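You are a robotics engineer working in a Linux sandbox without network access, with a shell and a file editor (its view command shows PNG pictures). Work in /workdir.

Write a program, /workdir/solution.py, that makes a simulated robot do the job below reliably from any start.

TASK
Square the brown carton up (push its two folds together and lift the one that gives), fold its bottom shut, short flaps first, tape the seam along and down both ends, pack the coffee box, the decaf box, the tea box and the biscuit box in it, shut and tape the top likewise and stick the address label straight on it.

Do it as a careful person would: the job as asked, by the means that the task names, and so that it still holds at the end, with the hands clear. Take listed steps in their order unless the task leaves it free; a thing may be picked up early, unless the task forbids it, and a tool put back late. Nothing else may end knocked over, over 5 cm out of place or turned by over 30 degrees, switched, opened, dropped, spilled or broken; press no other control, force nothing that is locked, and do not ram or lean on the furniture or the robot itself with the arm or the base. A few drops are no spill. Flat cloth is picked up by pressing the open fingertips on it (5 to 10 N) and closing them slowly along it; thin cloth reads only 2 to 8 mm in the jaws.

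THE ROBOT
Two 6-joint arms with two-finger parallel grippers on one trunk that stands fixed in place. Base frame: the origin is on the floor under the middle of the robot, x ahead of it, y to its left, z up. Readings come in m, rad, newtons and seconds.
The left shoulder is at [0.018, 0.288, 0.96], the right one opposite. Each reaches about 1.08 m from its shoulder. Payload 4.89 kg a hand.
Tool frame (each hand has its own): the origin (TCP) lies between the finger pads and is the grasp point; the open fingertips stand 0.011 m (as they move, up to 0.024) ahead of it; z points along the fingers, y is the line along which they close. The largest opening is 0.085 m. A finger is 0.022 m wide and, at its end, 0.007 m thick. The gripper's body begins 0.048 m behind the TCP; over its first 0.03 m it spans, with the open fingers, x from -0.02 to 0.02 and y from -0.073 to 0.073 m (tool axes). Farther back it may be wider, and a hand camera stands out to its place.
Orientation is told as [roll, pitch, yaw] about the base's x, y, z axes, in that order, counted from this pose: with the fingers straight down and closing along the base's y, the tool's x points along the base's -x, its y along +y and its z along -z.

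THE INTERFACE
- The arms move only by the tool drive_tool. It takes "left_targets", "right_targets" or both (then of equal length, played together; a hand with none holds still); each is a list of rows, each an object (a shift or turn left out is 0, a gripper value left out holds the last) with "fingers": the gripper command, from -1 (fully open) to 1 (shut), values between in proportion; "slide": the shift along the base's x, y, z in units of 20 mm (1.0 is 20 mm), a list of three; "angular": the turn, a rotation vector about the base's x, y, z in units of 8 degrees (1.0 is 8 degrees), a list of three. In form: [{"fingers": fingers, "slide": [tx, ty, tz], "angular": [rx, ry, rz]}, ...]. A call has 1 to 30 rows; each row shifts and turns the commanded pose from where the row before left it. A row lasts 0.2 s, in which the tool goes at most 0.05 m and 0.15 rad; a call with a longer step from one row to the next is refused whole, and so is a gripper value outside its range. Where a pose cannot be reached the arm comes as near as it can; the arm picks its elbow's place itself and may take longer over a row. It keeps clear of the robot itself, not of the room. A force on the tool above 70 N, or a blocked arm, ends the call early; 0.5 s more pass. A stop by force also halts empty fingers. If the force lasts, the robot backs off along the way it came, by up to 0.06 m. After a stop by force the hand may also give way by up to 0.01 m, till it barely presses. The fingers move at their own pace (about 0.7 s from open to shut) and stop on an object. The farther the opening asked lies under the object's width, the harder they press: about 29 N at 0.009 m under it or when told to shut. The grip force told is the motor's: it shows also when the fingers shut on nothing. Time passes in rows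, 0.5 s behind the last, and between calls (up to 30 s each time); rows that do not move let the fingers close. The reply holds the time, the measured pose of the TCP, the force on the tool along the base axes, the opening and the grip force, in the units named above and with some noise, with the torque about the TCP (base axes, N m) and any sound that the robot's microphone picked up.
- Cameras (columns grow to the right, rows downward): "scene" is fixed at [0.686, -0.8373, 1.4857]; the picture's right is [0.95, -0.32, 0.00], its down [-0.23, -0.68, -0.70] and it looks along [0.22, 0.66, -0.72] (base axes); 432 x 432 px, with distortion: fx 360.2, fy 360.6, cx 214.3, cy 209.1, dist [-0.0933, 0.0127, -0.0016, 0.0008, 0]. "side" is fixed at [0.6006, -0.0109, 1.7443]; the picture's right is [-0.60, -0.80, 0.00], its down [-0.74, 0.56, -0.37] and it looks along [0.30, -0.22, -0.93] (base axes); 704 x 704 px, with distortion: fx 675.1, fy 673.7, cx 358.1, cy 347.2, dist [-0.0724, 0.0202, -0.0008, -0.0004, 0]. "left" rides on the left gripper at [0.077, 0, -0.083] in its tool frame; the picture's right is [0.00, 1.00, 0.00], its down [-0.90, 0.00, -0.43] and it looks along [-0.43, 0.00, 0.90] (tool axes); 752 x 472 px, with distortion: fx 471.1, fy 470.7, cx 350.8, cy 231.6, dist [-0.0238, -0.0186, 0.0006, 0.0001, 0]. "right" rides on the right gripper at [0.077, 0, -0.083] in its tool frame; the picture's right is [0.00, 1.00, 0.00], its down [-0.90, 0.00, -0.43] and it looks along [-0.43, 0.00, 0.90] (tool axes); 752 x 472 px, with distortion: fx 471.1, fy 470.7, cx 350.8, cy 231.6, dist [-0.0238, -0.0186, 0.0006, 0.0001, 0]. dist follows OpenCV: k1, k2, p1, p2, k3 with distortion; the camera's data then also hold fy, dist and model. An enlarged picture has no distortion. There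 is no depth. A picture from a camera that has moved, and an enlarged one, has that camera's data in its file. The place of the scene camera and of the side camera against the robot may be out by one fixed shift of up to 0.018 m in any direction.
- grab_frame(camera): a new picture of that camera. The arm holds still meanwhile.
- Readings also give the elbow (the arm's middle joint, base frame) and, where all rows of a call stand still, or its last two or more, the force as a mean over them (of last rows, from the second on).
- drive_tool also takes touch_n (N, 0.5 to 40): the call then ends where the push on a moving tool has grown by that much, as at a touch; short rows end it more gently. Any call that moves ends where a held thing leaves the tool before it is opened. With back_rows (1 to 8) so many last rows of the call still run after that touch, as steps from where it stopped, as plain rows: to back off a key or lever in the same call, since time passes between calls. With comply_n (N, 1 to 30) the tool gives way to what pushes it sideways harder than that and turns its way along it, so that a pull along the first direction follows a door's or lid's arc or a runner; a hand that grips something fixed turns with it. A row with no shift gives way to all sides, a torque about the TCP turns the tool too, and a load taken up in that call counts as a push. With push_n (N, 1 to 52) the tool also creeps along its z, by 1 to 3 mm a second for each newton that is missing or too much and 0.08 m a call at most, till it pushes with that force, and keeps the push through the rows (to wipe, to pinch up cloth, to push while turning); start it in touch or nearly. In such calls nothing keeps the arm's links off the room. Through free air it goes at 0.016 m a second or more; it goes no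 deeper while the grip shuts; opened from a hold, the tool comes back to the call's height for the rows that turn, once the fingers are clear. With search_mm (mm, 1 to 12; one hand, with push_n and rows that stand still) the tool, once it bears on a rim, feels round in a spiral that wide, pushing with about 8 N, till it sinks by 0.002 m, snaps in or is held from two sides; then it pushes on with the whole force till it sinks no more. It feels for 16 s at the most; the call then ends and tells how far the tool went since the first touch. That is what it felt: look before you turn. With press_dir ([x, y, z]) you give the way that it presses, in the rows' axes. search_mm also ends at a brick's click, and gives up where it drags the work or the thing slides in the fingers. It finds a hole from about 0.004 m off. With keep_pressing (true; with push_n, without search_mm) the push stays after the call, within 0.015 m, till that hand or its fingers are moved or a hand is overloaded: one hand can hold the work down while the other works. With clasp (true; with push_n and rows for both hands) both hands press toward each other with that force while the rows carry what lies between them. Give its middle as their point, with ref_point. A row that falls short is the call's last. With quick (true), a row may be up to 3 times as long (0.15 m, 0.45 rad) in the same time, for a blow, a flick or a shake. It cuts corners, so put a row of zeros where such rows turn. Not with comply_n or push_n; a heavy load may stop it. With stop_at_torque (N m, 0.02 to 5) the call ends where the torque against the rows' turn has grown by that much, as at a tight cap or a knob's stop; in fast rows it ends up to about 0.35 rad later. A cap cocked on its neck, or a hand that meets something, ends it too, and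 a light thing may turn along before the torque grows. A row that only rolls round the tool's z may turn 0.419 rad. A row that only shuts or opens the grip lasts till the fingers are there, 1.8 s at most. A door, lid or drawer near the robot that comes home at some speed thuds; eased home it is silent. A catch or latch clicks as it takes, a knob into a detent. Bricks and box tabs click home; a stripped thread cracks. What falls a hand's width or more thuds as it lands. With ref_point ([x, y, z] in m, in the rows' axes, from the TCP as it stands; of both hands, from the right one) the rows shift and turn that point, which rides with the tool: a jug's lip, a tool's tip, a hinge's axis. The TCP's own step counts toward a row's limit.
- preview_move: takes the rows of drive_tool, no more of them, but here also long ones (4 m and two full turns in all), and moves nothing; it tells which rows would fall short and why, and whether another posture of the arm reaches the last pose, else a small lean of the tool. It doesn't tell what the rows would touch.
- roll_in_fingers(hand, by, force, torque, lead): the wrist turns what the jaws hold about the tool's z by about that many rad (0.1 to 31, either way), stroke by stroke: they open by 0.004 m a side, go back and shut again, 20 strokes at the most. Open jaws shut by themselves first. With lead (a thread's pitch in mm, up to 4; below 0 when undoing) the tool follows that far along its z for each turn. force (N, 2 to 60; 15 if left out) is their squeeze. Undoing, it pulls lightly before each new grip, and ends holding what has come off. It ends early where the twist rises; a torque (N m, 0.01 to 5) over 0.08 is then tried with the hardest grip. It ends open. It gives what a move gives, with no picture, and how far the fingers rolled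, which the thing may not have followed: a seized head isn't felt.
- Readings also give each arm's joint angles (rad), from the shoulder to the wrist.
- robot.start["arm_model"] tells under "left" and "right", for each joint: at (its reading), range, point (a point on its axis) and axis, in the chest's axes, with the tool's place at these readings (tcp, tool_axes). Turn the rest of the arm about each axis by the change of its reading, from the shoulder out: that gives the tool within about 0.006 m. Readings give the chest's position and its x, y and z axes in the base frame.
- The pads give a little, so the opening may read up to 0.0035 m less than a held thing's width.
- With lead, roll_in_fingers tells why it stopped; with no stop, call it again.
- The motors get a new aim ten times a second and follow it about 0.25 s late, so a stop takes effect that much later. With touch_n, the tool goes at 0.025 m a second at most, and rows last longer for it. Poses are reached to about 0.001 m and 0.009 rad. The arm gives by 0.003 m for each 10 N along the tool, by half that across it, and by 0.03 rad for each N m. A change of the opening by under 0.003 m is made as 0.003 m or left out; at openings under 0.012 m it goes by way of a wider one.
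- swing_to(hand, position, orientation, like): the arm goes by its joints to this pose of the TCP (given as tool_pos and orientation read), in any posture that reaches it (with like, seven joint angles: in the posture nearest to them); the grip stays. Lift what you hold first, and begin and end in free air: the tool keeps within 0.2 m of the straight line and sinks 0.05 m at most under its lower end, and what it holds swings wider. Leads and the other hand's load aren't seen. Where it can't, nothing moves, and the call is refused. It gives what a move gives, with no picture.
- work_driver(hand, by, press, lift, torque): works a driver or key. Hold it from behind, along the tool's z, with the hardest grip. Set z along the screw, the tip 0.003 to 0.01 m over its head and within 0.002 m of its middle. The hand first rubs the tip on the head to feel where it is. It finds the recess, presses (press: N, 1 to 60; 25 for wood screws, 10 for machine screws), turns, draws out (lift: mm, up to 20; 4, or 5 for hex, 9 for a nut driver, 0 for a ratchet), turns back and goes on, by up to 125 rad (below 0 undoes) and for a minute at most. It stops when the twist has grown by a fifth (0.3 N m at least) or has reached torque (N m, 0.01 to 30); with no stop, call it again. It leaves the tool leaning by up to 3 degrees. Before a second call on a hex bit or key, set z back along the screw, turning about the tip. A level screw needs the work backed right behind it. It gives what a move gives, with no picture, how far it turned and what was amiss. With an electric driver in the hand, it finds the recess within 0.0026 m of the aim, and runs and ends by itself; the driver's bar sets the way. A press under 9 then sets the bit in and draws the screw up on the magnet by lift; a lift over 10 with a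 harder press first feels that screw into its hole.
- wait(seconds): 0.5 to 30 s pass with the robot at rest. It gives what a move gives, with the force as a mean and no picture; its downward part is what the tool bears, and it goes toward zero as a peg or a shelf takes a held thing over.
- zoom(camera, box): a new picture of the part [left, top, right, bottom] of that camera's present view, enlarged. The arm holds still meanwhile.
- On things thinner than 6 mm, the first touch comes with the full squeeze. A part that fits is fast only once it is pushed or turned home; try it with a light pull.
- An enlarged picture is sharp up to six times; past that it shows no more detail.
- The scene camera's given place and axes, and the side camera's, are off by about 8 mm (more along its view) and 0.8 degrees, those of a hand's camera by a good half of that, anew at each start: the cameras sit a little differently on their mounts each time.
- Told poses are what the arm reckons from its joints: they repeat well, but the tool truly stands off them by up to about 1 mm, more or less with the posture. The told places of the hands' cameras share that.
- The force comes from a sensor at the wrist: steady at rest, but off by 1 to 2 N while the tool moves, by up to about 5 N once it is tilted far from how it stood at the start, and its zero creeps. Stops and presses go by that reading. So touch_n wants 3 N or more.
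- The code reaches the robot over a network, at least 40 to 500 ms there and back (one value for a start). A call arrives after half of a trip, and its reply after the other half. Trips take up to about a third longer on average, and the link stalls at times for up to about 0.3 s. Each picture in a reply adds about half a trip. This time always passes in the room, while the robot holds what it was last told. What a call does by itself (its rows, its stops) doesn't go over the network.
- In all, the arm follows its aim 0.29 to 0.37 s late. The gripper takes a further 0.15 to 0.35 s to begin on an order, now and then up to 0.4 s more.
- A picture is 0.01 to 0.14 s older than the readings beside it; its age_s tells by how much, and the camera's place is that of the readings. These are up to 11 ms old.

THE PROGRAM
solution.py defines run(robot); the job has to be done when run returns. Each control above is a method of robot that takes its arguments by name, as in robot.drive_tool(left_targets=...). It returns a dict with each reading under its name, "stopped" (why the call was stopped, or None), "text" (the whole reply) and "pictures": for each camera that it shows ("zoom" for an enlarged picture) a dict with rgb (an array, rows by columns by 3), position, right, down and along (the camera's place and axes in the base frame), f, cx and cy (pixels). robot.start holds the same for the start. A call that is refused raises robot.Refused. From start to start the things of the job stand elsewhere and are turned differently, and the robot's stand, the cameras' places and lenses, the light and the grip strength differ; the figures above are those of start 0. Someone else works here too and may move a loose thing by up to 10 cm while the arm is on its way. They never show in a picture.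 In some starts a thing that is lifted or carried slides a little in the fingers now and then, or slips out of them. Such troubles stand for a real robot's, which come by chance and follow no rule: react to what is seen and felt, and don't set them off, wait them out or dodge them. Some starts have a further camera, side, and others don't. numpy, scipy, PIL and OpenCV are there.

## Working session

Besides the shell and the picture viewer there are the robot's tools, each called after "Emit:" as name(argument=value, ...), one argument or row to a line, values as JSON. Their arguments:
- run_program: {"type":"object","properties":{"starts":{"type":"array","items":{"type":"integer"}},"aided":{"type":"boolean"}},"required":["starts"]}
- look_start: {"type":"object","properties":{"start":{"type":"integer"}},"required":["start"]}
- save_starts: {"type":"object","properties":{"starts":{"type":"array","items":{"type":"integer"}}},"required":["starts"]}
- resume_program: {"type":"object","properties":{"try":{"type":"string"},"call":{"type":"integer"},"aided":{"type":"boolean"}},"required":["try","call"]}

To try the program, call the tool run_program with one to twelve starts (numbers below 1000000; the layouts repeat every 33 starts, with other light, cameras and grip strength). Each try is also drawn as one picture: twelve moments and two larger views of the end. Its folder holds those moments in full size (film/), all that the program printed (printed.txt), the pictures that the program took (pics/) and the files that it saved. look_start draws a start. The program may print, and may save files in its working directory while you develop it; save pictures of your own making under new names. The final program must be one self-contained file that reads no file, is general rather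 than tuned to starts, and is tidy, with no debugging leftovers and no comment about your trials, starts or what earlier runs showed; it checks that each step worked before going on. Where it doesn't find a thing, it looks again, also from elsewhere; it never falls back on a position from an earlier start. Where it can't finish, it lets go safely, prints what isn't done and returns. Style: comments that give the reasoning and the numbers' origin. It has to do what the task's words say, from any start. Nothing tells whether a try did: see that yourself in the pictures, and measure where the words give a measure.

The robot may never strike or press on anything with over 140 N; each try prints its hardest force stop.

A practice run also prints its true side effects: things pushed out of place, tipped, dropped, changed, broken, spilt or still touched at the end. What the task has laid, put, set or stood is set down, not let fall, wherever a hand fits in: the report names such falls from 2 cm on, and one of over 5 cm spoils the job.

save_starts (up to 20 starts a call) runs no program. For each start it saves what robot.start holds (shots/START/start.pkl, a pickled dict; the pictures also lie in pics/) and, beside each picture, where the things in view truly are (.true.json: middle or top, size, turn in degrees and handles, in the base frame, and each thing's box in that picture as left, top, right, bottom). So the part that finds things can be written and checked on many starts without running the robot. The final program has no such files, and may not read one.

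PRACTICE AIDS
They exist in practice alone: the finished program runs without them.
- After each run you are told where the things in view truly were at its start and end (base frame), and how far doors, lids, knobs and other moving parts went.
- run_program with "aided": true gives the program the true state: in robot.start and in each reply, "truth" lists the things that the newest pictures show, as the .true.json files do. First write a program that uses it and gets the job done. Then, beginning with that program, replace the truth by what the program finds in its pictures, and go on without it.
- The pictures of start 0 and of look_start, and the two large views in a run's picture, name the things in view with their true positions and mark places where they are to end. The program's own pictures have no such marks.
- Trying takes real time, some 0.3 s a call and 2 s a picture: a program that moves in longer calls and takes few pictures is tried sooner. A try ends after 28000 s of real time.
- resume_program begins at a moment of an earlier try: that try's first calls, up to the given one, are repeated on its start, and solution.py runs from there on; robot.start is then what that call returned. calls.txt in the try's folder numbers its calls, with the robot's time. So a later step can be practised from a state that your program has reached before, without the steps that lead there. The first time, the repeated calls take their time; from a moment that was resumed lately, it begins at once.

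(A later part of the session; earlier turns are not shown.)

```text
truly, at the start (base frame, m): brown carton middle [0.67, -0.155, 0.742], turned -90.0 degrees; coffee box middle [0.565, 0.045, 0.761], turned -86.0 degrees; brown carton inside top [0.625, -0.155, 0.818], turned -90.0 degrees; decaf box middle [0.56, 0.195, 0.761], turned 26.0 degrees; tea box middle [0.694, 0.021, 0.76], turned -78.0 degrees; biscuit box middle [0.718, 0.171, 0.759], turned 57.0 degrees; address label middle [0.833, 0.07, 0.815], turned -90.0 degrees; brown carton back bottom flap middle [0.581, -0.305, 0.751], turned to 0.0 degrees (shut 90.0, open 0.0); brown carton front bottom flap middle [0.581, -0.155, 0.742], turned to 0.0 degrees (shut 90.0, open 0.0); brown carton left bottom flap middle [0.585, -0.12, 0.748], turned to 0.0 degrees (shut 90.0, open 0.0); brown carton back wall middle [0.67, -0.305, 0.751], turned to 178.0 degrees (shut 90.0, open 0.0); brown carton left wall middle [0.67, -0.12, 0.748], turned to 2.0 degrees (shut 90.0, open 0.0); brown carton back top flap middle [0.759, -0.305, 0.751], turned to 0.0 degrees (shut 90.0, open 0.0); brown carton front top flap middle [0.759, -0.155, 0.742], turned to 0.0 degrees (shut 90.0, open 0.0); brown carton left top flap middle [0.755, -0.12, 0.748], turned to 0.0 degrees (shut 90.0, open 0.0); label feeder middle [0.836, 0.07, 0.777], turned -90.0 degrees
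truly, at the end (base frame, m): brown carton middle [0.653, -0.15, 0.793], turned -71.0 degrees; coffee box middle [0.565, -0.131, 0.768], turned 109.0 degrees; decaf box middle [0.596, -0.226, 0.768], turned -71.0 degrees; tea box middle [0.564, -0.132, 0.809], turned 109.0 degrees; biscuit box middle [0.595, -0.222, 0.808], turned 109.0 degrees; address label middle [0.546, -0.192, 0.845], turned -161.0 degrees; brown carton right top flap middle [0.605, -0.246, 0.839], turned to 89.8 degrees (shut 90.0, open 0.0); brown carton back top flap middle [0.545, -0.19, 0.843], turned to 90.1 degrees (shut 90.0, open 0.0); brown carton right wall middle [0.617, -0.282, 0.792], turned to 89.1 degrees (shut 90.0, open 0.0); brown carton back wall middle [0.509, -0.202, 0.792], turned to 90.9 degrees (shut 90.0, open 0.0); brown carton front top flap middle [0.617, -0.163, 0.843], turned to 90.1 degrees (shut 90.0, open 0.0); brown carton left top flap middle [0.558, -0.107, 0.839], turned to 89.8 degrees (shut 90.0, open 0.0)
truly, parts that move: brown carton back bottom flap turns from 90 (shut) to 0 (open) degrees: 0 at the start, -0.4 to 90.3 on the way, 90 at the end; brown carton front bottom flap turns from 90 (shut) to 0 (open) degrees: 0 at the start, -0.1 to 90.3 on the way, 90 at the end; brown carton left bottom flap turns from 90 (shut) to 0 (open) degrees: 0 at the start, 0 to 125.9 on the way, 89.7 at the end; brown carton back wall turns from 90 (shut) to 0 (open) degrees: 178 at the start, 82.9 to 178 on the way, 90.9 at the end; brown carton left wall turns from 90 (shut) to 0 (open) degrees: 2 at the start, 2 to 97.1 on the way, 89.1 at the end; brown carton back top flap turns from 90 (shut) to 0 (open) degrees: 0 at the start, 0 to 90.3 on the way, 90.1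 at the end; brown carton front top flap turns from 90 (shut) to 0 (open) degrees: 0 at the start, -0.4 to 90.3 on the way, 90.1 at the end; brown carton left top flap turns from 90 (shut) to 0 (open) degrees: 0 at the start, 0 to 90 on the way, 89.8 at the end
All steps are done.

start 324: the program ran to its end; ended at 995 s after 362 calls; force stops 0; side effects: none; picture: runs/060_start324/film.png
truly, at the start (base frame, m): brown carton middle [0.728, -0.142, 0.742], turned -78.0 degrees; coffee box middle [0.676, 0.096, 0.761], turned -75.0 degrees; brown carton inside top [0.684, -0.151, 0.818], turned -78.0 degrees; decaf box middle [0.608, 0.236, 0.761], turned -109.0 degrees; tea box middle [0.788, 0.196, 0.76], turned -33.0 degrees; biscuit box middle [0.683, 0.328, 0.759], turned 179.0 degrees; address label middle [0.928, 0.121, 0.815], turned -88.0 degrees; brown carton back bottom flap middle [0.671, -0.307, 0.751], turned to 0.0 degrees (shut 90.0, open 0.0); brown carton back wall middle [0.758, -0.289, 0.751], turned to 178.0 degrees (shut 90.0, open 0.0); brown carton back top flap middle [0.845, -0.271, 0.751], turned to 0.0 degrees (shut 90.0, open 0.0); brown carton front bottom flap middle [0.641, -0.16, 0.742], turned to 0.0 degrees (shut 90.0, open 0.0); red tape gun middle [0.751, -0.485, 0.769], turned 17.0 degrees; brown carton left bottom flap middle [0.638, -0.125, 0.748], turned to 0.0 degrees (shut 90.0, open 0.0); brown carton left wall middle [0.721, -0.108, 0.748], turned to 2.0 degrees (shut 90.0, open 0.0); brown carton front top flap middle [0.815, -0.124, 0.742], turned to 0.0 degrees (shut 90.0, open 0.0); brown carton left top flap middle [0.804, -0.091, 0.748], turned to 0.0 degrees (shut 90.0, open 0.0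)
truly, at the end (base frame, m): brown carton middle [0.7, -0.073, 0.793], turned -70.0 degrees; coffee box middle [0.61, -0.052, 0.768], turned 110.0 degrees; brown carton inside top [0.628, -0.1, 0.748], turned -70.0 degrees; decaf box middle [0.645, -0.149, 0.768], turned 110.0 degrees; tea box middle [0.61, -0.055, 0.809], turned 110.0 degrees; biscuit box middle [0.644, -0.15, 0.808], turned 110.0 degrees; address label middle [0.593, -0.115, 0.845], turned -161.0 degrees; brown carton right top flap middle [0.654, -0.17, 0.839], turned to 89.8 degrees (shut 90.0, open 0.0); brown carton back top flap middle [0.593, -0.115, 0.843], turned to 90.1 degrees (shut 90.0, open 0.0)
truly, parts that move: brown carton back bottom flap turns from 90 (shut) to 0 (open) degrees: 0 at the start, -0.4 to 90.3 on the way, 89.9 at the end; brown carton back wall turns from 90 (shut) to 0 (open) degrees: 178 at the start, 64.4 to 178 on the way, 90.9 at the end; brown carton back top flap turns from 90 (shut) to 0 (open) degrees: 0 at the start, 0 to 90.3 on the way, 90.1 at the end; brown carton front bottom flap turns from 90 (shut) to 0 (open) degrees: 0 at the start, -0.1 to 90.3 on the way, 89.9 at the end; brown carton left bottom flap turns from 90 (shut) to 0 (open) degrees: 0 at the start, 0 to 123 on the way, 89.7 at the end; brown carton left wall turns from 90 (shut) to 0 (open) degrees: 2 at the start, 2 to 115.6 on the way, 89.1 at the end; brown carton front top flap turns from 90 (shut) to 0 (open) degrees: 0 at the start, -0.1 to 90.3 on the way, 90.1 at the end; brown carton left top flap turns from 90 (shut) to 0 (open) degrees: 0 at the start, 0 to 90 on the way, 89.8 at the end
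All steps are done.

start 327: the program ran to its end; ended at 1014 s after 379 calls; force stops 0; side effects: none; picture: runs/060_start327/film.png
truly, at the start (base frame, m): brown carton middle [0.747, -0.149, 0.742], turned -93.0 degrees; coffee box middle [0.591, 0.032, 0.761], turned -3.0 degrees; brown carton inside top [0.702, -0.147, 0.818], turned -93.0 degrees; decaf box middle [0.634, 0.266, 0.761], turned -28.0 degrees; tea box middle [0.714, 0.084, 0.76], turned -52.0 degrees; biscuit box middle [0.754, 0.231, 0.759], turned -113.0 degrees; address label middle [0.89, 0.166, 0.815], turned -76.0 degrees; brown carton back bottom flap middle [0.651, -0.294, 0.751], turned to 0.0 degrees (shut 90.0, open 0.0); brown carton front bottom flap middle [0.658, -0.145, 0.742], turned to 0.0 degrees (shut 90.0, open 0.0); brown carton back wall middle [0.74, -0.299, 0.751], turned to 178.0 degrees (shut 90.0, open 0.0); brown carton left bottom flap middle [0.664, -0.11, 0.748], turned to 0.0 degrees (shut 90.0, open 0.0); brown carton left wall middle [0.749, -0.114, 0.748], turned to 2.0 degrees (shut 90.0, open 0.0); brown carton back top flap middle [0.828, -0.303, 0.751], turned to 0.0 degrees (shut 90.0, open 0.0); brown carton front top flap middle [0.836, -0.153, 0.742], turned to 0.0 degrees (shut 90.0, open 0.0); brown carton left top flap middle [0.833, -0.118, 0.748], turned to 0.0 degrees (shut 90.0, open 0.0); red tape gun middle [0.716, -0.528, 0.769], turned 7.0 degrees
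truly, at the end (base frame, m): brown carton middle [0.701, -0.111, 0.793], turned -72.0 degrees; coffee box middle [0.613, -0.089, 0.768], turned 108.0 degrees; brown carton inside top [0.628, -0.135, 0.748], turned -72.0 degrees; decaf box middle [0.644, -0.183, 0.768], turned -72.0 degrees; tea box middle [0.612, -0.089, 0.809], turned 109.0 degrees; biscuit box middle [0.644, -0.184, 0.808], turned -71.0 degrees; address label middle [0.592, -0.15, 0.845], turned -161.0 degrees; brown carton right top flap middle [0.651, -0.206, 0.839], turned to 89.8 degrees (shut 90.0, open 0.0); brown carton back top flap middle [0.592, -0.149, 0.843], turned to 90.1 degrees (shut 90.0, open 0.0); brown carton right wall middle [0.663, -0.242, 0.792], turned to 89.1 degrees (shut 90.0, open 0.0); brown carton back wall middle [0.556, -0.161, 0.792], turned to 90.9 degrees (shut 90.0, open 0.0)
truly, parts that move: brown carton back bottom flap turns from 90 (shut) to 0 (open) degrees: 0 at the start, -0.7 to 90.3 on the way, 90 at the end; brown carton front bottom flap turns from 90 (shut) to 0 (open) degrees: 0 at the start, 0 to 90.3 on the way, 90 at the end; brown carton back wall turns from 90 (shut) to 0 (open) degrees: 178 at the start, 69.5 to 178 on the way, 90.9 at the end; brown carton left bottom flap turns from 90 (shut) to 0 (open) degrees: 0 at the start, 0 to 129 on the way, 89.7 at the end; brown carton left wall turns from 90 (shut) to 0 (open) degrees: 2 at the start, 2 to 110.5 on the way, 89.1 at the end; brown carton back top flap turns from 90 (shut) to 0 (open) degrees: 0 at the start, 0 to 90.3 on the way, 90.1 at the end; brown carton front top flap turns from 90 (shut) to 0 (open) degrees: 0 at the start, -0.1 to 90.3 on the way, 90.1 at the end;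 brown carton left top flap turns from 90 (shut) to 0 (open) degrees: 0 at the start, 0 to 90 on the way, 89.8 at the end
All steps are done.

start 331: the program ran to its end; ended at 1156 s after 426 calls; force stops 0; side effects: none; picture: runs/060_start331/film.png
truly, at the start (base frame, m): brown carton middle [0.706, -0.086, 0.742], turned -94.0 degrees; coffee box middle [0.554, 0.192, 0.761], turned -170.0 degrees; brown carton inside top [0.662, -0.083, 0.818], turned -94.0 degrees; decaf box middle [0.641, 0.32, 0.761], turned 138.0 degrees; tea box middle [0.65, 0.103, 0.76], turned -99.0 degrees; biscuit box middle [0.775, 0.206, 0.759], turned -93.0 degrees; address label middle [0.893, 0.075, 0.815], turned -101.0 degrees; brown carton back bottom flap middle [0.606, -0.229, 0.751], turned to 0.0 degrees (shut 90.0, open 0.0); brown carton back wall middle [0.695, -0.236, 0.751], turned to 178.0 degrees (shut 90.0, open 0.0); brown carton back top flap middle [0.783, -0.243, 0.751], turned to 0.0 degrees (shut 90.0, open 0.0); red tape gun middle [0.675, -0.492, 0.769], turned 2.0 degrees; brown carton front bottom flap middle [0.618, -0.079, 0.742], turned to 0.0 degrees (shut 90.0, open 0.0); brown carton left bottom flap middle [0.624, -0.045, 0.748], turned to 0.0 degrees (shut 90.0, open 0.0); brown carton left wall middle [0.709, -0.051, 0.748], turned to 2.0 degrees (shut 90.0, open 0.0); brown carton front top flap middle [0.795, -0.093, 0.742], turned to 0.0 degrees (shut 90.0, open 0.0); label feeder middle [0.895, 0.074, 0.777], turned -101.0 degrees
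truly, at the end (base frame, m): brown carton middle [0.651, -0.078, 0.793], turned -70.0 degrees; coffee box middle [0.563, -0.063, 0.768], turned -70.0 degrees; brown carton inside top [0.579, -0.105, 0.748], turned -70.0 degrees; decaf box middle [0.597, -0.156, 0.768], turned 110.0 degrees; tea box middle [0.563, -0.065, 0.809], turned -70.0 degrees; biscuit box middle [0.597, -0.155, 0.808], turned -70.0 degrees; address label middle [0.544, -0.122, 0.845], turned -160.0 degrees; brown carton right top flap middle [0.604, -0.175, 0.839], turned to 89.8 degrees (shut 90.0, open 0.0); brown carton back top flap middle [0.543, -0.121, 0.843], turned to 90.1 degrees (shut 90.0, open 0.0); brown carton right wall middle [0.617, -0.211, 0.792], turned to 89.0 degrees (shut 90.0, open 0.0); red tape gun middle [0.677, -0.492, 0.769], turned 2.0 degrees
truly, parts that move: brown carton back bottom flap turns from 90 (shut) to 0 (open) degrees: 0 at the start, -0.5 to 90.3 on the way, 90 at the end; brown carton back wall turns from 90 (shut) to 0 (open) degrees: 178 at the start, 82.8 to 178 on the way, 91 at the end; brown carton back top flap turns from 90 (shut) to 0 (open) degrees: 0 at the start, 0 to 90.3 on the way, 90.1 at the end; brown carton front bottom flap turns from 90 (shut) to 0 (open) degrees: 0 at the start, -0.1 to 90.3 on the way, 90 at the end; brown carton left bottom flap turns from 90 (shut) to 0 (open) degrees: 0 at the start, 0 to 126.3 on the way, 89.7 at the end; brown carton left wall turns from 90 (shut) to 0 (open) degrees: 2 at the start, 2 to 97.2 on the way, 89 at the end; brown carton front top flap turns from 90 (shut) to 0 (open) degrees: 0 at the start, -1.2 to 90.3 on the way, 90.1 at the end; brown carton left top flap turns from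 90 (shut) to 0 (open) degrees: 0 at the start, 0 to 90 on the way, 89.8 at the end
Could not shut and tape the bottom: the right hand has lost what it carried.
All steps are done.

start 335: the program ran to its end; ended at 1111 s after 415 calls; force stops 0; side effects: none; picture: runs/060_start335/film.png
truly, at the start (base frame, m): brown carton middle [0.728, -0.055, 0.742], turned -97.0 degrees; coffee box middle [0.634, 0.326, 0.761], turned 51.0 degrees; brown carton inside top [0.684, -0.05, 0.818], turned -97.0 degrees; decaf box middle [0.732, 0.151, 0.761], turned 6.0 degrees; tea box middle [0.612, 0.12, 0.76], turned 166.0 degrees; biscuit box middle [0.751, 0.304, 0.759], turned 29.0 degrees; address label middle [0.916, 0.122, 0.815], turned -81.0 degrees; brown carton back bottom flap middle [0.621, -0.193, 0.751], turned to 0.0 degrees (shut 90.0, open 0.0); brown carton front bottom flap middle [0.64, -0.044, 0.742], turned to 0.0 degrees (shut 90.0, open 0.0); brown carton right bottom flap middle [0.621, -0.228, 0.744], turned to -0.0 degrees (shut 90.0, open 0.0); brown carton left bottom flap middle [0.648, -0.01, 0.748], turned to 0.0 degrees (shut 90.0, open 0.0); brown carton back wall middle [0.71, -0.204, 0.751], turned to 178.0 degrees (shut 90.0, open 0.0); brown carton right wall middle [0.705, -0.239, 0.744], turned to 2.0 degrees (shut 90.0, open 0.0); brown carton left wall middle [0.732, -0.02, 0.748], turned to 2.0 degrees (shut 90.0, open 0.0); brown carton back top flap middle [0.798, -0.215, 0.751], turned to 0.0 degrees (shut 90.0, open 0.0); brown carton right top flap middle [0.79, -0.249, 0.744], turned to -0.0 degrees (shut 90.0, open 0.0)
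truly, at the end (base frame, m): coffee box middle [0.621, -0.052, 0.768], turned 111.0 degrees; brown carton inside top [0.637, -0.094, 0.748], turned -69.0 degrees; decaf box middle [0.654, -0.14, 0.768], turned -70.0 degrees; tea box middle [0.621, -0.054, 0.809], turned 111.0 degrees; biscuit box middle [0.655, -0.141, 0.808], turned -70.0 degrees; address label middle [0.916, 0.122, 0.815], turned -81.0 degrees; brown carton right top flap middle [0.663, -0.164, 0.839], turned to 89.9 degrees (shut 90.0, open 0.0)
truly, parts that move: brown carton back bottom flap turns from 90 (shut) to 0 (open) degrees: 0 at the start, -0.5 to 90.3 on the way, 90 at the end; brown carton front bottom flap turns from 90 (shut) to 0 (open) degrees: 0 at the start, 0 to 90.3 on the way, 90 at the end; brown carton right bottom flap turns from 90 (shut) to 0 (open) degrees: -0 at the start, -0 to 129.6 on the way, 89.7 at the end; brown carton left bottom flap turns from 90 (shut) to 0 (open) degrees: 0 at the start, 0 to 123.7 on the way, 89.7 at the end; brown carton back wall turns from 90 (shut) to 0 (open) degrees: 178 at the start, 82.6 to 178 on the way, 90.9 at the end; brown carton right wall turns from 90 (shut) to 0 (open) degrees: 2 at the start, 2 to 97.4 on the way, 89.1 at the end; brown carton left wall turns from 90 (shut) to 0 (open) degrees: 2 at the start, 2 to 97.4 on the way, 89.1 at the end; brown carton back top flap turns from 90 (shut) to 0 (open) degrees: 0 at the start, 0 to 90.3 on the way, 90.2 at the end
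Could not stick the label on: the label cannot be reached.
Could not stick the label on: the label cannot be reached.
Could not stick the label on: the label cannot be reached.
Could not stick the label on: the label cannot be reached.
Could not stick the label on: the label cannot be reached.
Could not stick the label on: the label cannot be reached.
Could not stick the label on: the label cannot be reached.
Not done: stick the label on.
```

View /workdir/runs/060_start335/film.png

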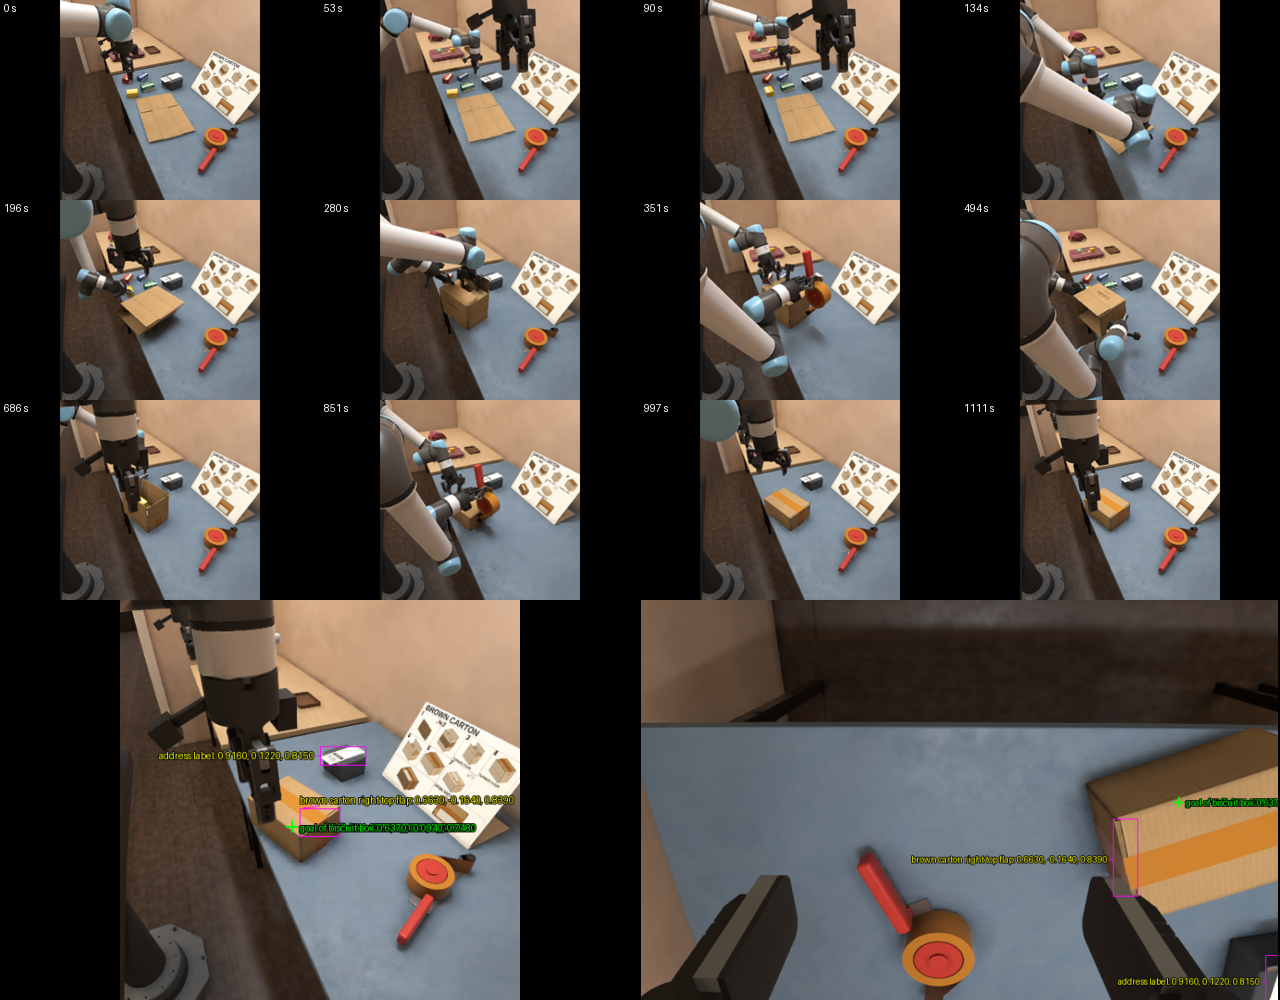

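```bash
cd /workdir && ls runs/060_start335 runs/060_start335/pics | tail -40; tail -50 runs/060_start335/calls.txt; grep -n "label" src/d_job.py | head -80
```

```text
408_left.json
408_left.png
410_left.json
410_left.png
415_left.json
415_left.png
417_right.json
417_right.png
419_left.json
419_left.png
424_left.json
424_left.png
427_right.json
427_right.png
429_left.json
429_left.png
434_left.json
434_left.png
436_right.json
436_right.png
438_left.json
438_left.png
443_left.json
443_left.png
445_right.json
445_right.png
448_left.json
448_left.png
453_left.json
453_left.png
455_right.json
455_right.png
457_left.json
457_left.png
462_left.json
462_left.png
464_right.json
464_right.png
466_left.json
466_left.png
366 976.2 s drive_tool
367 976.3 s grab_frame
368 980.5 s drive_tool
369 985.4 s drive_tool
370 989.3 s drive_tool
371 992.6 s drive_tool
372 992.7 s grab_frame
373 996.7 s drive_tool
374 996.8 s grab_frame
375 1000.6 s drive_tool
376 1000.7 s grab_frame
377 1004.9 s drive_tool
378 1009.6 s drive_tool
379 1013.5 s drive_tool
380 1016.8 s drive_tool
381 1016.9 s grab_frame
382 1020.9 s drive_tool
383 1021.0 s grab_frame
384 1024.8 s drive_tool
385 1024.9 s grab_frame
386 1029.1 s drive_tool
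387 1033.9 s drive_tool
388 1037.8 s drive_tool
389 1041.1 s drive_tool
390 1041.2 s grab_frame
391 1045.2 s drive_tool
392 1045.2 s grab_frame
393 1049.2 s drive_tool
394 1049.3 s grab_frame
395 1053.5 s drive_tool
396 1058.2 s drive_tool
397 1062.1 s drive_tool
398 1065.4 s drive_tool
399 1065.5 s grab_frame
400 1069.5 s drive_tool
401 1069.6 s grab_frame
402 1073.4 s drive_tool
403 1073.5 s grab_frame
404 1077.8 s drive_tool
405 1082.5 s drive_tool
406 1086.4 s drive_tool
407 1089.7 s drive_tool
408 1089.8 s grab_frame
409 1093.8 s drive_tool
410 1093.9 s grab_frame
411 1097.8 s drive_tool
412 1097.9 s grab_frame
413 1102.1 s drive_tool
414 1106.9 s drive_tool
415 1110.8 s drive_tool
8:PINCHED = 0.02     # how much of the label's 30 mm overhang goes between the fingers
72:        self.gun = self.gun_home = self.label = None
87:                  "feeder": [centred_block(self.label, LABEL_LONG, FEEDER_WIDE + 0.012, LABEL_HEIGHT + 0.004)],
90:                  "sheet": [Block(self.bench.place, (x, -1.5, 0), (1, self.label.origin[1] + 0.05, z)) for x, z in ((0.4, 0.12), (0.46, 0.42))],
169:                self.carton, self.gun, self.label = (found[name][0] for name in ("carton", "gun", "label"))
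180:    def find_label(self):
181:        """Look for the label, in the end from right above it."""
183:            hand, before = LEFT if self.label.origin[1] > -0.05 else RIGHT, self.label
185:            fits = (self.eyes.find("label", pictures, area) for pictures, area in views)
186:            self.label = next((place for place, agreement in fits if agreement > SEEN), before)
187:            if self.label is before:
189:            if self.label.near(before, 0.03, 15):
191:        raise Trouble("the label is not to be seen")
214:        label = self.label.points(box_parts((LABEL_LONG + 0.01, LABEL_WIDE + 0.01, 0), LABEL_HEIGHT)[0])
215:        pictures, fits = [picture.without([label]) for picture in pictures], []  # its white would pass for a box's
479:        fixed = [*gun_blocks(self.gun), centred_block(self.label, 0.11, 0.11, LABEL_HEIGHT)]
956:    # ------------------------------------------------------------ the label
958:    def label_grasp(self, carton):
959:        """A hand and its pose that pinch the label's overhang from the front with the carton at a place, or None."""
963:            pose = self.label.pose(tip_at(vec(PINCHED - LABEL_LONG / 2, 0, LABEL_HEIGHT), axes, 0.0))._replace(w=0.03)
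964:            if in_reach(hand, moved(pose, Z * 0.1)) and all(is_free(hand, moved(pose, -self.label.axes[:, 0] * back), around, 0.01)
970:        """Move the shut carton along the bench's edge until it no longer stands before the label."""
974:            if (self.label_grasp(goal) and min(block.gap(fingers) for block in gun_blocks(self.gun)) > 0
978:        raise Trouble("the label cannot be reached")
980:    def take_label(self):
983:            self.find_label()
984:            if self.label_grasp(self.carton) is None:
988:            hand, pose = self.label_grasp(self.carton)
989:            ahead = self.label.axes[:, 0]
991:            # The label bends about the feeder's edge, 13 mm beyond the fingertips: they are to point at it.
998:        raise Trouble("the label could not be picked up")
1000:    def see_label(self, hand, guess, parts):
1001:        """The label on or over the carton, seen along its middle line, where its bend does not mislead."""
1003:        return self.eyes.label(self.look(hand, guess.at(0, SIDE[hand] * 0.13, top + 0.26), guess.at(0, -SIDE[hand] * 0.03, top),
1006:    def stick_label(self):
1007:        """Lower the label on the near flap, drooping end first, and press it on from the middle outward."""
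1010:        hand = self.take_label()
1026:        # Only its end touches so far, and slides freely: a label that has turned in the fingers can be set straight.
1027:        seen = self.see_label(other, seat, [np.array([(x, side * y, top + z) for x in (-half, half) for y, z in ((-0.079, 0), (0.05, 0.062))])])
1029:            raise Trouble("the label is not in the fingers")
1039:        # Pinned down, the label peels off the lower finger as that is drawn back.
1046:        seen = self.see_label(other, seat, [corners((-half, half), (-LABEL_LONG / 2, LABEL_LONG / 2), [top])])
1048:            print("The label does not seem to lie straight on the carton.")
1062:                ("shut and tape the top", lambda: self.seal(97)), ("stick the label on", self.stick_label)]
```

```bash
cd /workdir && sed -n 1,260p src/d_job.py
```

```text
# ---------------------------------------------------------------- the job

# The seam is turned this far from the bench's edge: then the right wrist, which follows the
# gun to the carton's left end, stays clear of the left arm, which holds the carton there.
WORK_YAW = 19.0
WORK_INSET = 0.09  # the carton's middle from the bench's edge: as near as it stands safely
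OVERVIEWS = (0.0, 0.06, -0.04)  # how far the views of the whole bench are shifted, one after the other
PINCHED = 0.02     # how much of the label's 30 mm overhang goes between the fingers


def end_axes(hand, tilt, roll=0.0):
    """A hand at the carton's end: fingers side by side along it, wrist tilted outward."""
    return rot(Y, roll) @ rot(X, -SIDE[hand] * tilt) @ rot(Z, -SIDE[hand] * 90) @ DOWN


def edge_at(point, axes, opening):
    """The pose that puts the inner edge of the fingertips (in end_axes) on a point."""
    return tip_at(point, axes, opening, -HALF_FINGER)


def pinch_axes(hand, pitch):
    """A hand that points along x, pitched down, with one finger above the other and its camera outward."""
    return rot(Y, pitch - 90) @ rot(Z, -SIDE[hand] * 90) @ DOWN


def flat_block(place):
    return centred_block(place, 2 * HALF_TUBE, 2 * HALF_FLAT, 0.013)


def gun_blocks(place):
    """The handle, the roll and the nose."""
    return [Block(place, (-0.065, -0.012, 0), (0.065, 0.012, 0.045)),
            Block(place, (0.062, -0.032, 0), (0.178, 0.084, 0.058)),
            Block(place, (0.178, -0.047, 0), (0.241, 0.02, 0.058))]


def is_free(hand, pose, blocks, room=0.0, load=None):
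    """Whether a hand reaches a pose with its arm and its load clear of some blocks."""
    return in_reach(hand, pose) and min(block.gap(arm_balls(hand, pose, load)) for block in blocks) > room


def gun_balls(grasp):
    """The gun in the axes of a hand that holds it, with room under the nose, which may droop in the fingers."""
    roll = np.c_[wheel(GUN_HUB, 0.034, [0])[::2], np.full(9, 0.03)]
    balls = np.vstack([rod((-0.055, 0, 0.03), (0.06, 0, 0.03), 0.017), roll,
                       *(rod((0.185, -0.015, z), (0.225, -0.033, z), 0.014) for z in (-0.01, 0.014, 0.044))])
    return placed(balls - (*grasp.p, 0), 0, grasp.R.T)


class Box(namedtuple("Box", "place size")):
    """One of the goods: the middle of the face that it lies on, and its size as it lies."""

    def block(self):
        return centred_block(self.place, *self.size)

    @property
    def tumbled(self):
        return self.size[2] > min(self.size)


# A thing in a hand. For a box, grasp is the hand's pose in its axes, and source the Box as it lay.
Carried = namedtuple("Carried", "name hand grasp source", defaults=[None, None])


class Job:
    def __init__(self, robot):
        self.arms, self.eyes = Arms(robot), Eyes(robot)
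        self.bench = None        # Block; its place lies on the near edge
        self.carton = None       # Place under the middle of its walls
        self.shape = None        # Shape that it has now
        self.spot = None         # Place where it is worked
        self.gun = self.gun_home = self.label = None
        self.boxes = {}          # those that are neither packed nor carried
        self.bumps = Counter()   # how often the hand has met something on its way down to each of them
        self.packed = []
        self.carried = None      # stays set for a thing that has slipped out, until it is looked for
        self.way_home = None     # the poses that put the gun down, as it is held now
        self.strips = Counter()  # of tape laid, by the way the carton stood

    # ------------------------------------------------------------ getting about

    def obstacles(self, *but):
        """Blocks for everything to keep clear of, but for some things given by name. The bench comes first."""
        if self.bench is None:  # before the survey: keep well above any bench in reach
            return [Block(Place((0.4, 0, 0), 0), (0, -1, 0), (1, 1, 0.9))]
        blocks = {"bench": [self.bench], "carton": self.shape.blocks(self.carton),
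                  "feeder": [centred_block(self.label, LABEL_LONG, FEEDER_WIDE + 0.012, LABEL_HEIGHT + 0.004)],
                  "gun": gun_blocks(self.gun) if self.gun else [],
                  # The sheet of instructions leans back behind the things of the job; a wall is just past the bench's right end.
                  "sheet": [Block(self.bench.place, (x, -1.5, 0), (1, self.label.origin[1] + 0.05, z)) for x, z in ((0.4, 0.12), (0.46, 0.42))],
                  "wall": [Block(self.bench.place, (-1, -1.5, -1), (1, self.bench.low[1] - 0.025, 1))]}
        blocks.update({name: [box.block()] for name, box in self.boxes.items()})
        return [block for name, group in blocks.items() if name not in but for block in group]

    def travel(self, hand, pose, room=0.02, **how):
        """Go through free air. The other hand, if idle, gives way where it leaves too little room."""
        arms, other = self.arms, OTHER[hand]
        path = arms.route(hand, pose, self.obstacles())
        if (path is None or arms.apart(hand, pose) < room) and other not in arms.pressing:
            self.rest(other)
            path = arms.route(hand, pose, self.obstacles())
        if path is None:
            raise Trouble(f"no free way for the {hand} hand to {np.round(pose.p, 2)}")
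        arms.follow({hand: path}, **how)

    def rest(self, hand):
        path = self.arms.route(hand, Pose(vec(0.48, 0.42 * SIDE[hand], 1.15), DOWN), self.obstacles())
        if path:
            self.arms.follow({hand: path})

    def above(self, hand, pose, height):
        """The pose lifted, and tilted toward the shoulder if the arm needs that up there."""
        tip = pose.p + pose.R[:, 2] * tip_length(pose.w) + Z * height
        return tip_at(tip, leaning_to_reach(hand, [tip], pose.R, pose.w), pose.w)

    def snap(self, hand):
        other = OTHER[hand]
        return self.eyes.picture(hand, self.arms.pose(hand), arm_balls(other, self.arms.aim[other]))

    def look(self, hand, eye, target, spin=0.0):
        """A picture of a target from a point, or from as near to it as the arm reaches."""
        back = unit((SHOULDER[hand] - eye) * (1, 1, 0))
        for drawn in np.arange(0, 0.4, 0.03):
            pose = camera_pose(eye + back * drawn, target, spin)
            if in_reach(hand, pose, 0.02):
                break
        self.travel(hand, pose, room=0.05)
        return self.snap(hand)

    # ------------------------------------------------------------ finding things

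    def overview(self, shift=0.0):
        """Three pictures from high up, which together show the bench from end to end."""
        return [self.look(hand, vec(0.56 + shift, y + SIDE[hand] * shift, 1.3 - shift), vec(0.8 + shift, at + SIDE[hand] * shift, BENCH_GUESS))
                for hand, y, at in ((LEFT, 0.15, 0.15), (RIGHT, -0.42, -0.42), (RIGHT, -0.42, -0.72))]

    def survey(self):
        # Views of the same things with the hand turned far both ways show how its camera really sits.
        pictures = [self.look(hand, vec(x, SIDE[hand] * y, 1.16), vec(0.85, 0, BENCH_GUESS), SIDE[hand] * spin)
                    for hand in HANDS for x, y, spin in ((0.64, 0.34, -65), (0.56, -0.06, 50))]
        pictures += self.overview()
        self.eyes.calibrate(pictures)
        self.take_stock(pictures)
        # Everything is seen from above, so its place depends on the bench's height: feel for that.
        on_bench = next((tip_at(place.origin, DOWN, 0.0) for place in self.free_places(0.06, 0.12, self.carton.origin)
                         if place.yaw == 0 and in_reach(LEFT, Pose(place.at(z=0.11), DOWN), 0.025)), None)
        if on_bench is None:
            raise Trouble("no bare bit of the bench is in reach")
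        self.travel(LEFT, moved(on_bench, Z * 0.06), room=0.12)
        lower = self.arms.feel(LEFT, on_bench, -Z, within=0.03)
        self.arms.go(LEFT, moved(on_bench, Z * 0.08))
        if lower is None or lower < -0.03:
            raise Trouble("the bench is not where it seemed to be")
        if abs(lower) > 0.002:
            self.eyes.height -= lower
            self.take_stock(pictures)
        self.gun_home = self.gun

    def take_stock(self, pictures):
        for shift in OVERVIEWS:
            if shift:
                pictures += self.overview(shift)
            bench = self.eyes.bench(pictures)
            if bench is None:
                continue
            found = {name: self.eyes.find(name, pictures, bench) for name in PARTS}
            if all(agreement > SEEN for _, agreement in found.values()):
                self.bench, self.shape = bench, Shape("flat")
                self.carton, self.gun, self.label = (found[name][0] for name in ("carton", "gun", "label"))
                self.boxes = {name: Box(found[name][0], size) for name, size in BOXES.items()}
                return
        raise Trouble("the bench, with everything for the job on it, is not to be seen")

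    def views(self, picture, point):
        """A close picture and the bench round a point in it; then, for as long as is needed, views of all the bench."""
        yield [picture], centred_block(Place(point, 0), 0.3, 0.3, 0)
        for shift in OVERVIEWS:
            yield self.overview(shift), self.bench

    def find_label(self):
        """Look for the label, in the end from right above it."""
        for _ in range(3):
            hand, before = LEFT if self.label.origin[1] > -0.05 else RIGHT, self.label
            views = self.views(self.look(hand, before.at(-0.17, 0, 0.3), before.at(z=LABEL_HEIGHT)), before.origin)
            fits = (self.eyes.find("label", pictures, area) for pictures, area in views)
            self.label = next((place for place, agreement in fits if agreement > SEEN), before)
            if self.label is before:
                break
            if self.label.near(before, 0.03, 15):
                return
        raise Trouble("the label is not to be seen")

    def find_gun(self):
        """Look for the gun, in the end from right above it, and see that it lies on a side. Tells whether on the wrong one."""
        for _ in range(7):
            below = Place(self.gun.at(0.05), 0)
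            views = self.views(self.look(RIGHT, below.at(-0.1, 0, 0.33), below.at(0.03)), below.origin)
            found = next(filter(None, itertools.starmap(self.eyes.gun, views)), None)
            if found is None:
                break
            self.gun, lie = found
            if np.linalg.norm(self.gun.at(0.05) - below.origin) < 0.03:
                if lie in ("flat", "upturned"):
                    return lie == "upturned"
                self.topple_gun(lie)
        raise Trouble("the tape gun is not to be seen")

    def find_box(self, name, pictures, grounds):
        """The box or None, given pairs of a block over which it may lie and the height of its underside there.

        On its side a box shows nearly the same outline as lying flat, so that has to fit clearly better.
        """
        length, width, height = flat = BOXES[name]
        label = self.label.points(box_parts((LABEL_LONG + 0.01, LABEL_WIDE + 0.01, 0), LABEL_HEIGHT)[0])
        pictures, fits = [picture.without([label]) for picture in pictures], []  # its white would pass for a box's
        for (area, base), size in itertools.product(grounds, (flat, (length, height, width), (width, height, length))):
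            place, agreement = self.eyes.find(name, pictures, area, box_parts(size, base))
            fits.append((agreement - 0.06 * (size != flat), Box(Place(place.at(z=base), place.yaw), size)))
        agreement, box = max(fits, key=lambda fit: fit[0])
        return box if agreement > SEEN else None

    def search_box(self, name, point):
        """Look for a box that may have tumbled, and may lie on card or on another box."""
        is_open = self.shape.kind == "upright"

        def views():
            for near in [point] + [self.carton.origin] * is_open:
                below = Place((*near[:2], self.eyes.height), 0)
                yield ([self.look(hand, below.at(-0.04, SIDE[hand] * 0.06, 0.42), below.at(0.03)) for hand in HANDS],
                       centred_block(below, 0.36, 0.4, 0))
            for shift in OVERVIEWS:
                yield self.overview(shift), self.bench

        for pictures, area in views():
            grounds = [(area, 0)] + [(area, 0.01)] * (self.shape.kind == "flat")
            grounds += [(box.block(), box.size[2]) for other, box in self.boxes.items() if other != name]
            grounds += [(self.inside(), 2 * CARD + base) for base in (0, BOXES["coffee"][2])] * is_open
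            box = self.find_box(name, pictures, grounds)
            if box:
                return box
        raise Trouble(f"the {name} box is not to be seen")

    def see_carton(self, *shapes):
        """Measure the carton from both sides. Tells whether it is of the kind of the first shape."""
        pictures, shapes = [], shapes or self.shape.foldings()
        for back, out, up in ((0.15, 0.22, 0.4), (0.22, 0.08, 0.46)):
            base = Place(self.carton.origin + Z * shapes[0].middle * 0.8, 0)
            for hand in HANDS:  # aimed a little high, since the fingers hide the picture's far part
                pictures.append(self.look(hand, base.at(-back, SIDE[hand] * out, up), base.at(0, 0, 0.07),
                                          -SIDE[hand] * math.degrees(math.atan2(out, back))))
            found = self.eyes.carton(pictures, self.bench.place.origin, self.carton, shapes)
            if found:
                self.carton, self.shape = found
                return self.shape.kind == shapes[0].kind
        raise Trouble("the carton does not look as it should")

    # ------------------------------------------------------------ boxes

    def inside(self):
        return centred_block(self.carton, 2 * HALF_WIDE, 2 * HALF_LONG, 0)
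```

```bash
cd /workdir && sed -n 950,1117p src/d_job.py; cat src/a_geometry.py
```

```text
                return print("The tape holds the flaps, but is not seen to run from end to end.")
            self.take_gun()
            self.lay_tape()
            self.strips[kind] += 1
            self.put_gun_back()

    # ------------------------------------------------------------ the label

    def label_grasp(self, carton):
        """A hand and its pose that pinch the label's overhang from the front with the carton at a place, or None."""
        around = self.obstacles("feeder", "carton") + self.shape.blocks(carton)
        for pitch, hand in itertools.product((25, 32, 39), HANDS):
            axes = pinch_axes(hand, pitch)
            pose = self.label.pose(tip_at(vec(PINCHED - LABEL_LONG / 2, 0, LABEL_HEIGHT), axes, 0.0))._replace(w=0.03)
            if in_reach(hand, moved(pose, Z * 0.1)) and all(is_free(hand, moved(pose, -self.label.axes[:, 0] * back), around, 0.01)
                                                            for back in (0, 0.04)):
                return hand, pose
        return None

    def slide_aside(self):
        """Move the shut carton along the bench's edge until it no longer stands before the label."""
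        for shift in sorted(np.arange(-0.24, 0.3, 0.02), key=abs):
            goal = Place(self.carton.origin + Y * shift, self.carton.yaw)
            fingers = centred_block(goal, 0.16, 0.4, 0.1).foot()
            if (self.label_grasp(goal) and min(block.gap(fingers) for block in gun_blocks(self.gun)) > 0
                    and all(in_reach(hand, goal.pose(edge_at(vec(0, SIDE[hand] * y, 0.08), end_axes(hand, 33, -38), 0.0)))
                            for hand in HANDS for y in (HALF_LONG, HALF_LONG + 0.055))):
                return self.clasp(goal)
        raise Trouble("the label cannot be reached")

    def take_label(self):
        arms = self.arms
        for _ in range(5):
            self.find_label()
            if self.label_grasp(self.carton) is None:
                self.slide_aside()
                self.see_carton()
                continue
            hand, pose = self.label_grasp(self.carton)
            ahead = self.label.axes[:, 0]
            self.travel(hand, moved(pose, Z * 0.03 - ahead * 0.04), room=0.1)
            # The label bends about the feeder's edge, 13 mm beyond the fingertips: they are to point at it.
            pinch = moved(pose, -Z * 0.013 * pose.R[2, 2] / (pose.R[:, 2] @ ahead))
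            arms.follow({hand: [moved(pose, -ahead * 0.04), pose, pinch]}, step=0.008)
            arms.grip(hand, 0.0)
            arms.follow({hand: [moved(pinch._replace(w=0.0), Z * up - ahead * back) for up, back in ((0.03, 0.005), (0.125, 0.02))]},
                        step=0.008)
            return hand
        raise Trouble("the label could not be picked up")

    def see_label(self, hand, guess, parts):
        """The label on or over the carton, seen along its middle line, where its bend does not mislead."""
        top = 2 * HALF_SHUT
        return self.eyes.label(self.look(hand, guess.at(0, SIDE[hand] * 0.13, top + 0.26), guess.at(0, -SIDE[hand] * 0.03, top),
                                         guess.yaw - SIDE[hand] * 90), guess, parts)

    def stick_label(self):
        """Lower the label on the near flap, drooping end first, and press it on from the middle outward."""
        arms, top, half = self.arms, 2 * HALF_SHUT, LABEL_WIDE / 2
        self.see_carton()
        hand = self.take_label()
        other, side = OTHER[hand], SIDE[hand]
        seat = self.carton.shifted(-HALF_WIDE / 2)

        def holding(place, y, z, pitch, opening=0.0):
            return place.pose(tip_at(vec(0, side * y, top + z), rot(Z, -side * 90) @ pinch_axes(hand, pitch), opening))

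        def over(y, z, opening=0.03):
            return seat.pose(tip_at(vec(0, side * y, top + z), rot(X, side * 6) @ rot(Y, -6) @ rot(Z, side * 90) @ DOWN, opening))

        def dab(ys, opening):  # rubbing would drag the carton along
            arms.follow({other: [over(y, z, opening) for y in ys for z in (0.008, deep, deep, 0.008)]}, step=0.008)

        self.travel(hand, holding(seat, 0.045, 0.13, 5), room=0.15, step=0.02)
        arms.go(hand, holding(seat, 0.045, 0.06, 5), step=0.006)
        arms.pressing[hand] = arms.aim[hand]
        # Only its end touches so far, and slides freely: a label that has turned in the fingers can be set straight.
        seen = self.see_label(other, seat, [np.array([(x, side * y, top + z) for x in (-half, half) for y, z in ((-0.079, 0), (0.05, 0.062))])])
        if seen is None:
            raise Trouble("the label is not in the fingers")
        straight = Place(seat.points(seen.local(seat.origin) * X), 2 * seat.yaw - seen.yaw)
        arms.follow({hand: [holding(straight, *way) for way in ((0.045, 0.06, 5), (0.055, 0.03, 20), (0.059, 0.014, 32))]},
                    step=0.005, turn=4)
        arms.pressing[hand] = arms.aim[hand]
        self.travel(other, over(0, 0.04))
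        deep = -0.002 - arms.bear(other, over(0, -0.002), -Z, 10, arms.force(other))
        dab((0, -0.023, -0.046, -0.069), 0.03)
        arms.follow({other: [over(0.012, 0.008), over(0.012, deep)]}, step=0.008)
        arms.pressing[other] = arms.aim[other]
        # Pinned down, the label peels off the lower finger as that is drawn back.
        arms.go(hand, holding(straight, 0.059, 0.014, 32, 0.013))
        arms.go(hand, holding(straight, 0.1, 0.014, 32, 0.013), step=0.004)
        arms.go(hand, holding(straight, 0.19, 0.07, 32, 0.013), step=0.015)
        dab((0.012, 0.03, 0.05, 0.069), 0.03)
        dab(span(0.069, -0.069, 0.024), 0.046)
        arms.shift(other, Z * 0.05)
        seen = self.see_label(other, seat, [corners((-half, half), (-LABEL_LONG / 2, LABEL_LONG / 2), [top])])
        if seen is None or not seen.near(seat, 0.02, 5):
            print("The label does not seem to lie straight on the carton.")

    # ------------------------------------------------------------ the whole

    def prepare(self):
        self.survey()
        self.spot = self.choose_spot()

    def steps(self):
        lying = Shape("lying")
        return [("find the things", self.prepare), ("square the carton", self.square),
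                ("shut and tape the bottom", lambda: self.seal(132)),
                ("lay it on its side", lambda: self.tip_over(Shape("inverted", 90, 90, 90, 90), lying)),
                ("stand it upright", lambda: self.tip_over(lying, Shape("upright"))), ("pack the boxes", self.pack),
                ("shut and tape the top", lambda: self.seal(97)), ("stick the label on", self.stick_label)]

    def let_go(self):
        """Take the hands off the work, and put down what they still carry."""
        arms = self.arms
        arms.pressing.clear()
        for hand in HANDS:
            pose = arms.aim[hand]
            if pose.p[2] < self.eyes.height + 0.38:
                back = pose if arms.load[hand] is not None else moved(pose, -pose.R[:, 2] * 0.025)
                arms.follow({hand: [back, self.above(hand, back, 0.15)]}, step=0.015)
        if self.carried and arms.load[self.carried.hand] is not None:
            if self.carried.name == "gun":
                self.put_gun_back()
            else:
                self.park_box([self.work_zone()])
        for hand in HANDS:
            self.rest(hand)

    def recover(self):
        """After a trouble: let go, find what has slipped from the fingers and fetch the gun home."""
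        self.let_go()
        if self.carried and self.carried.name == "gun":
            self.restore_gun()
        elif self.carried:
            self.boxes[self.carried.name] = self.search_box(self.carried.name, self.arms.lost_at)
            self.carried = None

    def attempt(self, name, step):
        try:
            step()
            return True
        except (Trouble, self.arms.robot.Refused) as trouble:
            print(f"Could not {name}: {trouble}.")
            return False

    def carry_out(self, name, step):
        """Try a step until it works. No try begins with something in a hand, or with a box that is lost."""
        for _ in range(7):
            if self.attempt(name, step):
                return True
            if not any(self.attempt("recover", self.recover) for _ in range(3)) and self.carried:
                break
        return False

    def work(self):
        steps = self.steps()
        for index, (name, step) in enumerate(steps):
            if not self.carry_out(name, step):
                return print("Not done: " + "; ".join(name for name, _ in steps[index:]) + ".")
        self.attempt("let go", self.let_go)
        print("All steps are done.")


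def run(robot):
    Job(robot).work()
"""Square a flat carton, tape its bottom, pack four boxes, tape its top and label it.

Lengths are in metres, angles in degrees unless a name says otherwise, forces in newtons.
Everything is found with the two hand cameras and by touch. The carton is worked at the
bench's near edge, where both arms reach it. In the carton's own axes x points away from
the robot across the seam, y to the left along the seam and z up from the bench.
"""
import copy
import itertools
import math
import re
from collections import Counter, namedtuple

import cv2
import numpy as np
from scipy.optimize import least_squares
from scipy.spatial.transform import Rotation

X, Y, Z = np.eye(3)
LEFT, RIGHT = "left", "right"
HANDS = (LEFT, RIGHT)
SIDE = {LEFT: 1, RIGHT: -1}
OTHER = {LEFT: RIGHT, RIGHT: LEFT}

# The carton, as measured on it. Its creases turn about the card's inner face.
CARD = 0.0035
HALF_LONG, HALF_WIDE = 0.11, 0.075      # half the inner length and width
LONG_HINGE, SHORT_HINGE = 0.051, 0.047  # flap creases, from the middle of the walls
FLAP = 0.075
HALF_TUBE = LONG_HINGE + FLAP           # middle of the walls to the edge of an open flap
HALF_SHUT = LONG_HINGE + CARD           # middle of the walls to the outside of a shut end
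HALF_FLAT = HALF_LONG + HALF_WIDE       # middle of the flat carton to either fold

# The goods (length, width, height), in the order in which the task names them.
BOXES = {"coffee": (0.090, 0.056, 0.042), "decaf": (0.090, 0.056, 0.042),
         "tea": (0.075, 0.052, 0.040), "biscuit": (0.085, 0.048, 0.038)}

# The tape gun, lying on its side: x from the handle's middle to the nose, z up.
GUN_GRIP = np.array([0.047, 0.0, 0.0325])  # as near the heavy roll as the fingers fit
GUN_END = np.array([-0.04, 0.0, 0.028])    # near enough to the handle's end for that to swing past the palm
GUN_HUB = np.array([0.1205, 0.0264, 0.029])
GUN_ROLLER = np.array([0.228, -0.034, 0.029])
GUN_NOSE = np.array([0.228, -0.044, 0.0])  # where it bears on the bench when it is rolled to that side
ROLLER_RADIUS = 0.012
HANDLE_WIDTH = 0.022

# The label lies on the feeder and overhangs its front.
LABEL_LONG, LABEL_WIDE, LABEL_HEIGHT = 0.160, 0.062, 0.075
FEEDER_WIDE = 0.12


class Trouble(Exception):
    """A step went wrong. It is begun again, from what is seen then."""


def vec(*values):
    return np.array(values, float)


def unit(v):
    return np.asarray(v, float) / np.linalg.norm(v)


def sin(degrees):
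    return np.sin(np.radians(degrees))


def cos(degrees):
    return np.cos(np.radians(degrees))


def rot(axis, degrees):
    return Rotation.from_rotvec(unit(axis) * math.radians(degrees)).as_matrix()


def rotvec(matrix):
    return Rotation.from_matrix(matrix).as_rotvec()


def wrap(degrees, period=360):
    return (degrees + period / 2) % period - period / 2


def span(first, last, step):
    """Evenly spaced values from first to last, no farther apart than step."""
    return np.linspace(first, last, int(abs(last - first) / step) + 2)


# A hand's TCP, its axes (columns) and its opening; an opening of None holds the last one.
Pose = namedtuple("Pose", "p R w", defaults=[None])
DOWN = np.diag([-1.0, 1.0, -1.0])  # fingers down, closing along y, camera toward the robot
OPEN = 0.085
HALF_FINGER = 0.011


def tip_length(opening):
    """How far the fingertips stand ahead of the TCP; they advance as they close."""
    return float(np.interp(opening, [0.02, 0.04, 0.06, OPEN], [0.0241, 0.0224, 0.019, 0.011]))


def tip_at(point, axes, opening, across=0.0):
    """The pose that puts the fingers' end (shifted along the tool's x) on a point."""
    return Pose(point - axes @ vec(across, 0, tip_length(opening)), axes, opening)


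def moved(pose, shift):
    return pose._replace(p=pose.p + shift)


def lean(toward, tilt, spin=0.0):
    """Axes of a hand spun about the vertical, its wrist then tilted toward a heading."""
    return rot(rot(Z, toward) @ Y, tilt) @ rot(Z, spin) @ DOWN


class Place:
    """A point on the bench and a heading: the axes of a thing that stands there."""

    def __init__(self, origin, yaw):
        self.origin, self.yaw = np.asarray(origin, float), float(yaw)
        self.axes = rot(Z, yaw)

    def at(self, x=0.0, y=0.0, z=0.0):
        return self.origin + self.axes @ vec(x, y, z)

    def points(self, local):
        return self.origin + np.asarray(local) @ self.axes.T

    def local(self, points):
        return (np.asarray(points) - self.origin) @ self.axes

    def pose(self, local):
        return Pose(self.points(local.p), self.axes @ local.R, local.w)

    def shifted(self, x=0.0, y=0.0, turn=0.0):
        return Place(self.at(x, y), self.yaw + turn)

    def toward(self, other, share, turn_share=None):
        turn = wrap(other.yaw - self.yaw) * (share if turn_share is None else turn_share)
        return Place(self.origin + (other.origin - self.origin) * share, self.yaw + turn)

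    def near(self, other, distance, angle, period=360):
        return (np.linalg.norm(self.origin - other.origin) < distance
                and abs(wrap(self.yaw - other.yaw, period)) < angle)


class Block:
    """A box-shaped obstacle, given by two opposite corners in the axes of a place."""

    def __init__(self, place, low, high):
        self.place, self.low, self.high = place, np.asarray(low, float), np.asarray(high, float)

    def gap(self, balls):
        """The least distance to any of the balls (rows of x, y, z, radius)."""
        p = self.place.local(balls[:, :3])
        outside = np.maximum(self.low - p, p - self.high)
        distance = np.linalg.norm(np.maximum(outside, 0), axis=1) + np.minimum(outside.max(1), 0)
        return float((distance - balls[:, 3]).min())

    def foot(self):
        """Small balls all over its foot, to measure gaps on the bench."""
        grid = itertools.product(span(self.low[0], self.high[0], 0.02), span(self.low[1], self.high[1], 0.02), [0.01])
        points = self.place.points(list(grid))
        return np.c_[points, np.full(len(points), 0.001)]


def centred_block(place, length, width, height):
    return Block(place, (-length / 2, -width / 2, 0), (length / 2, width / 2, height))
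```

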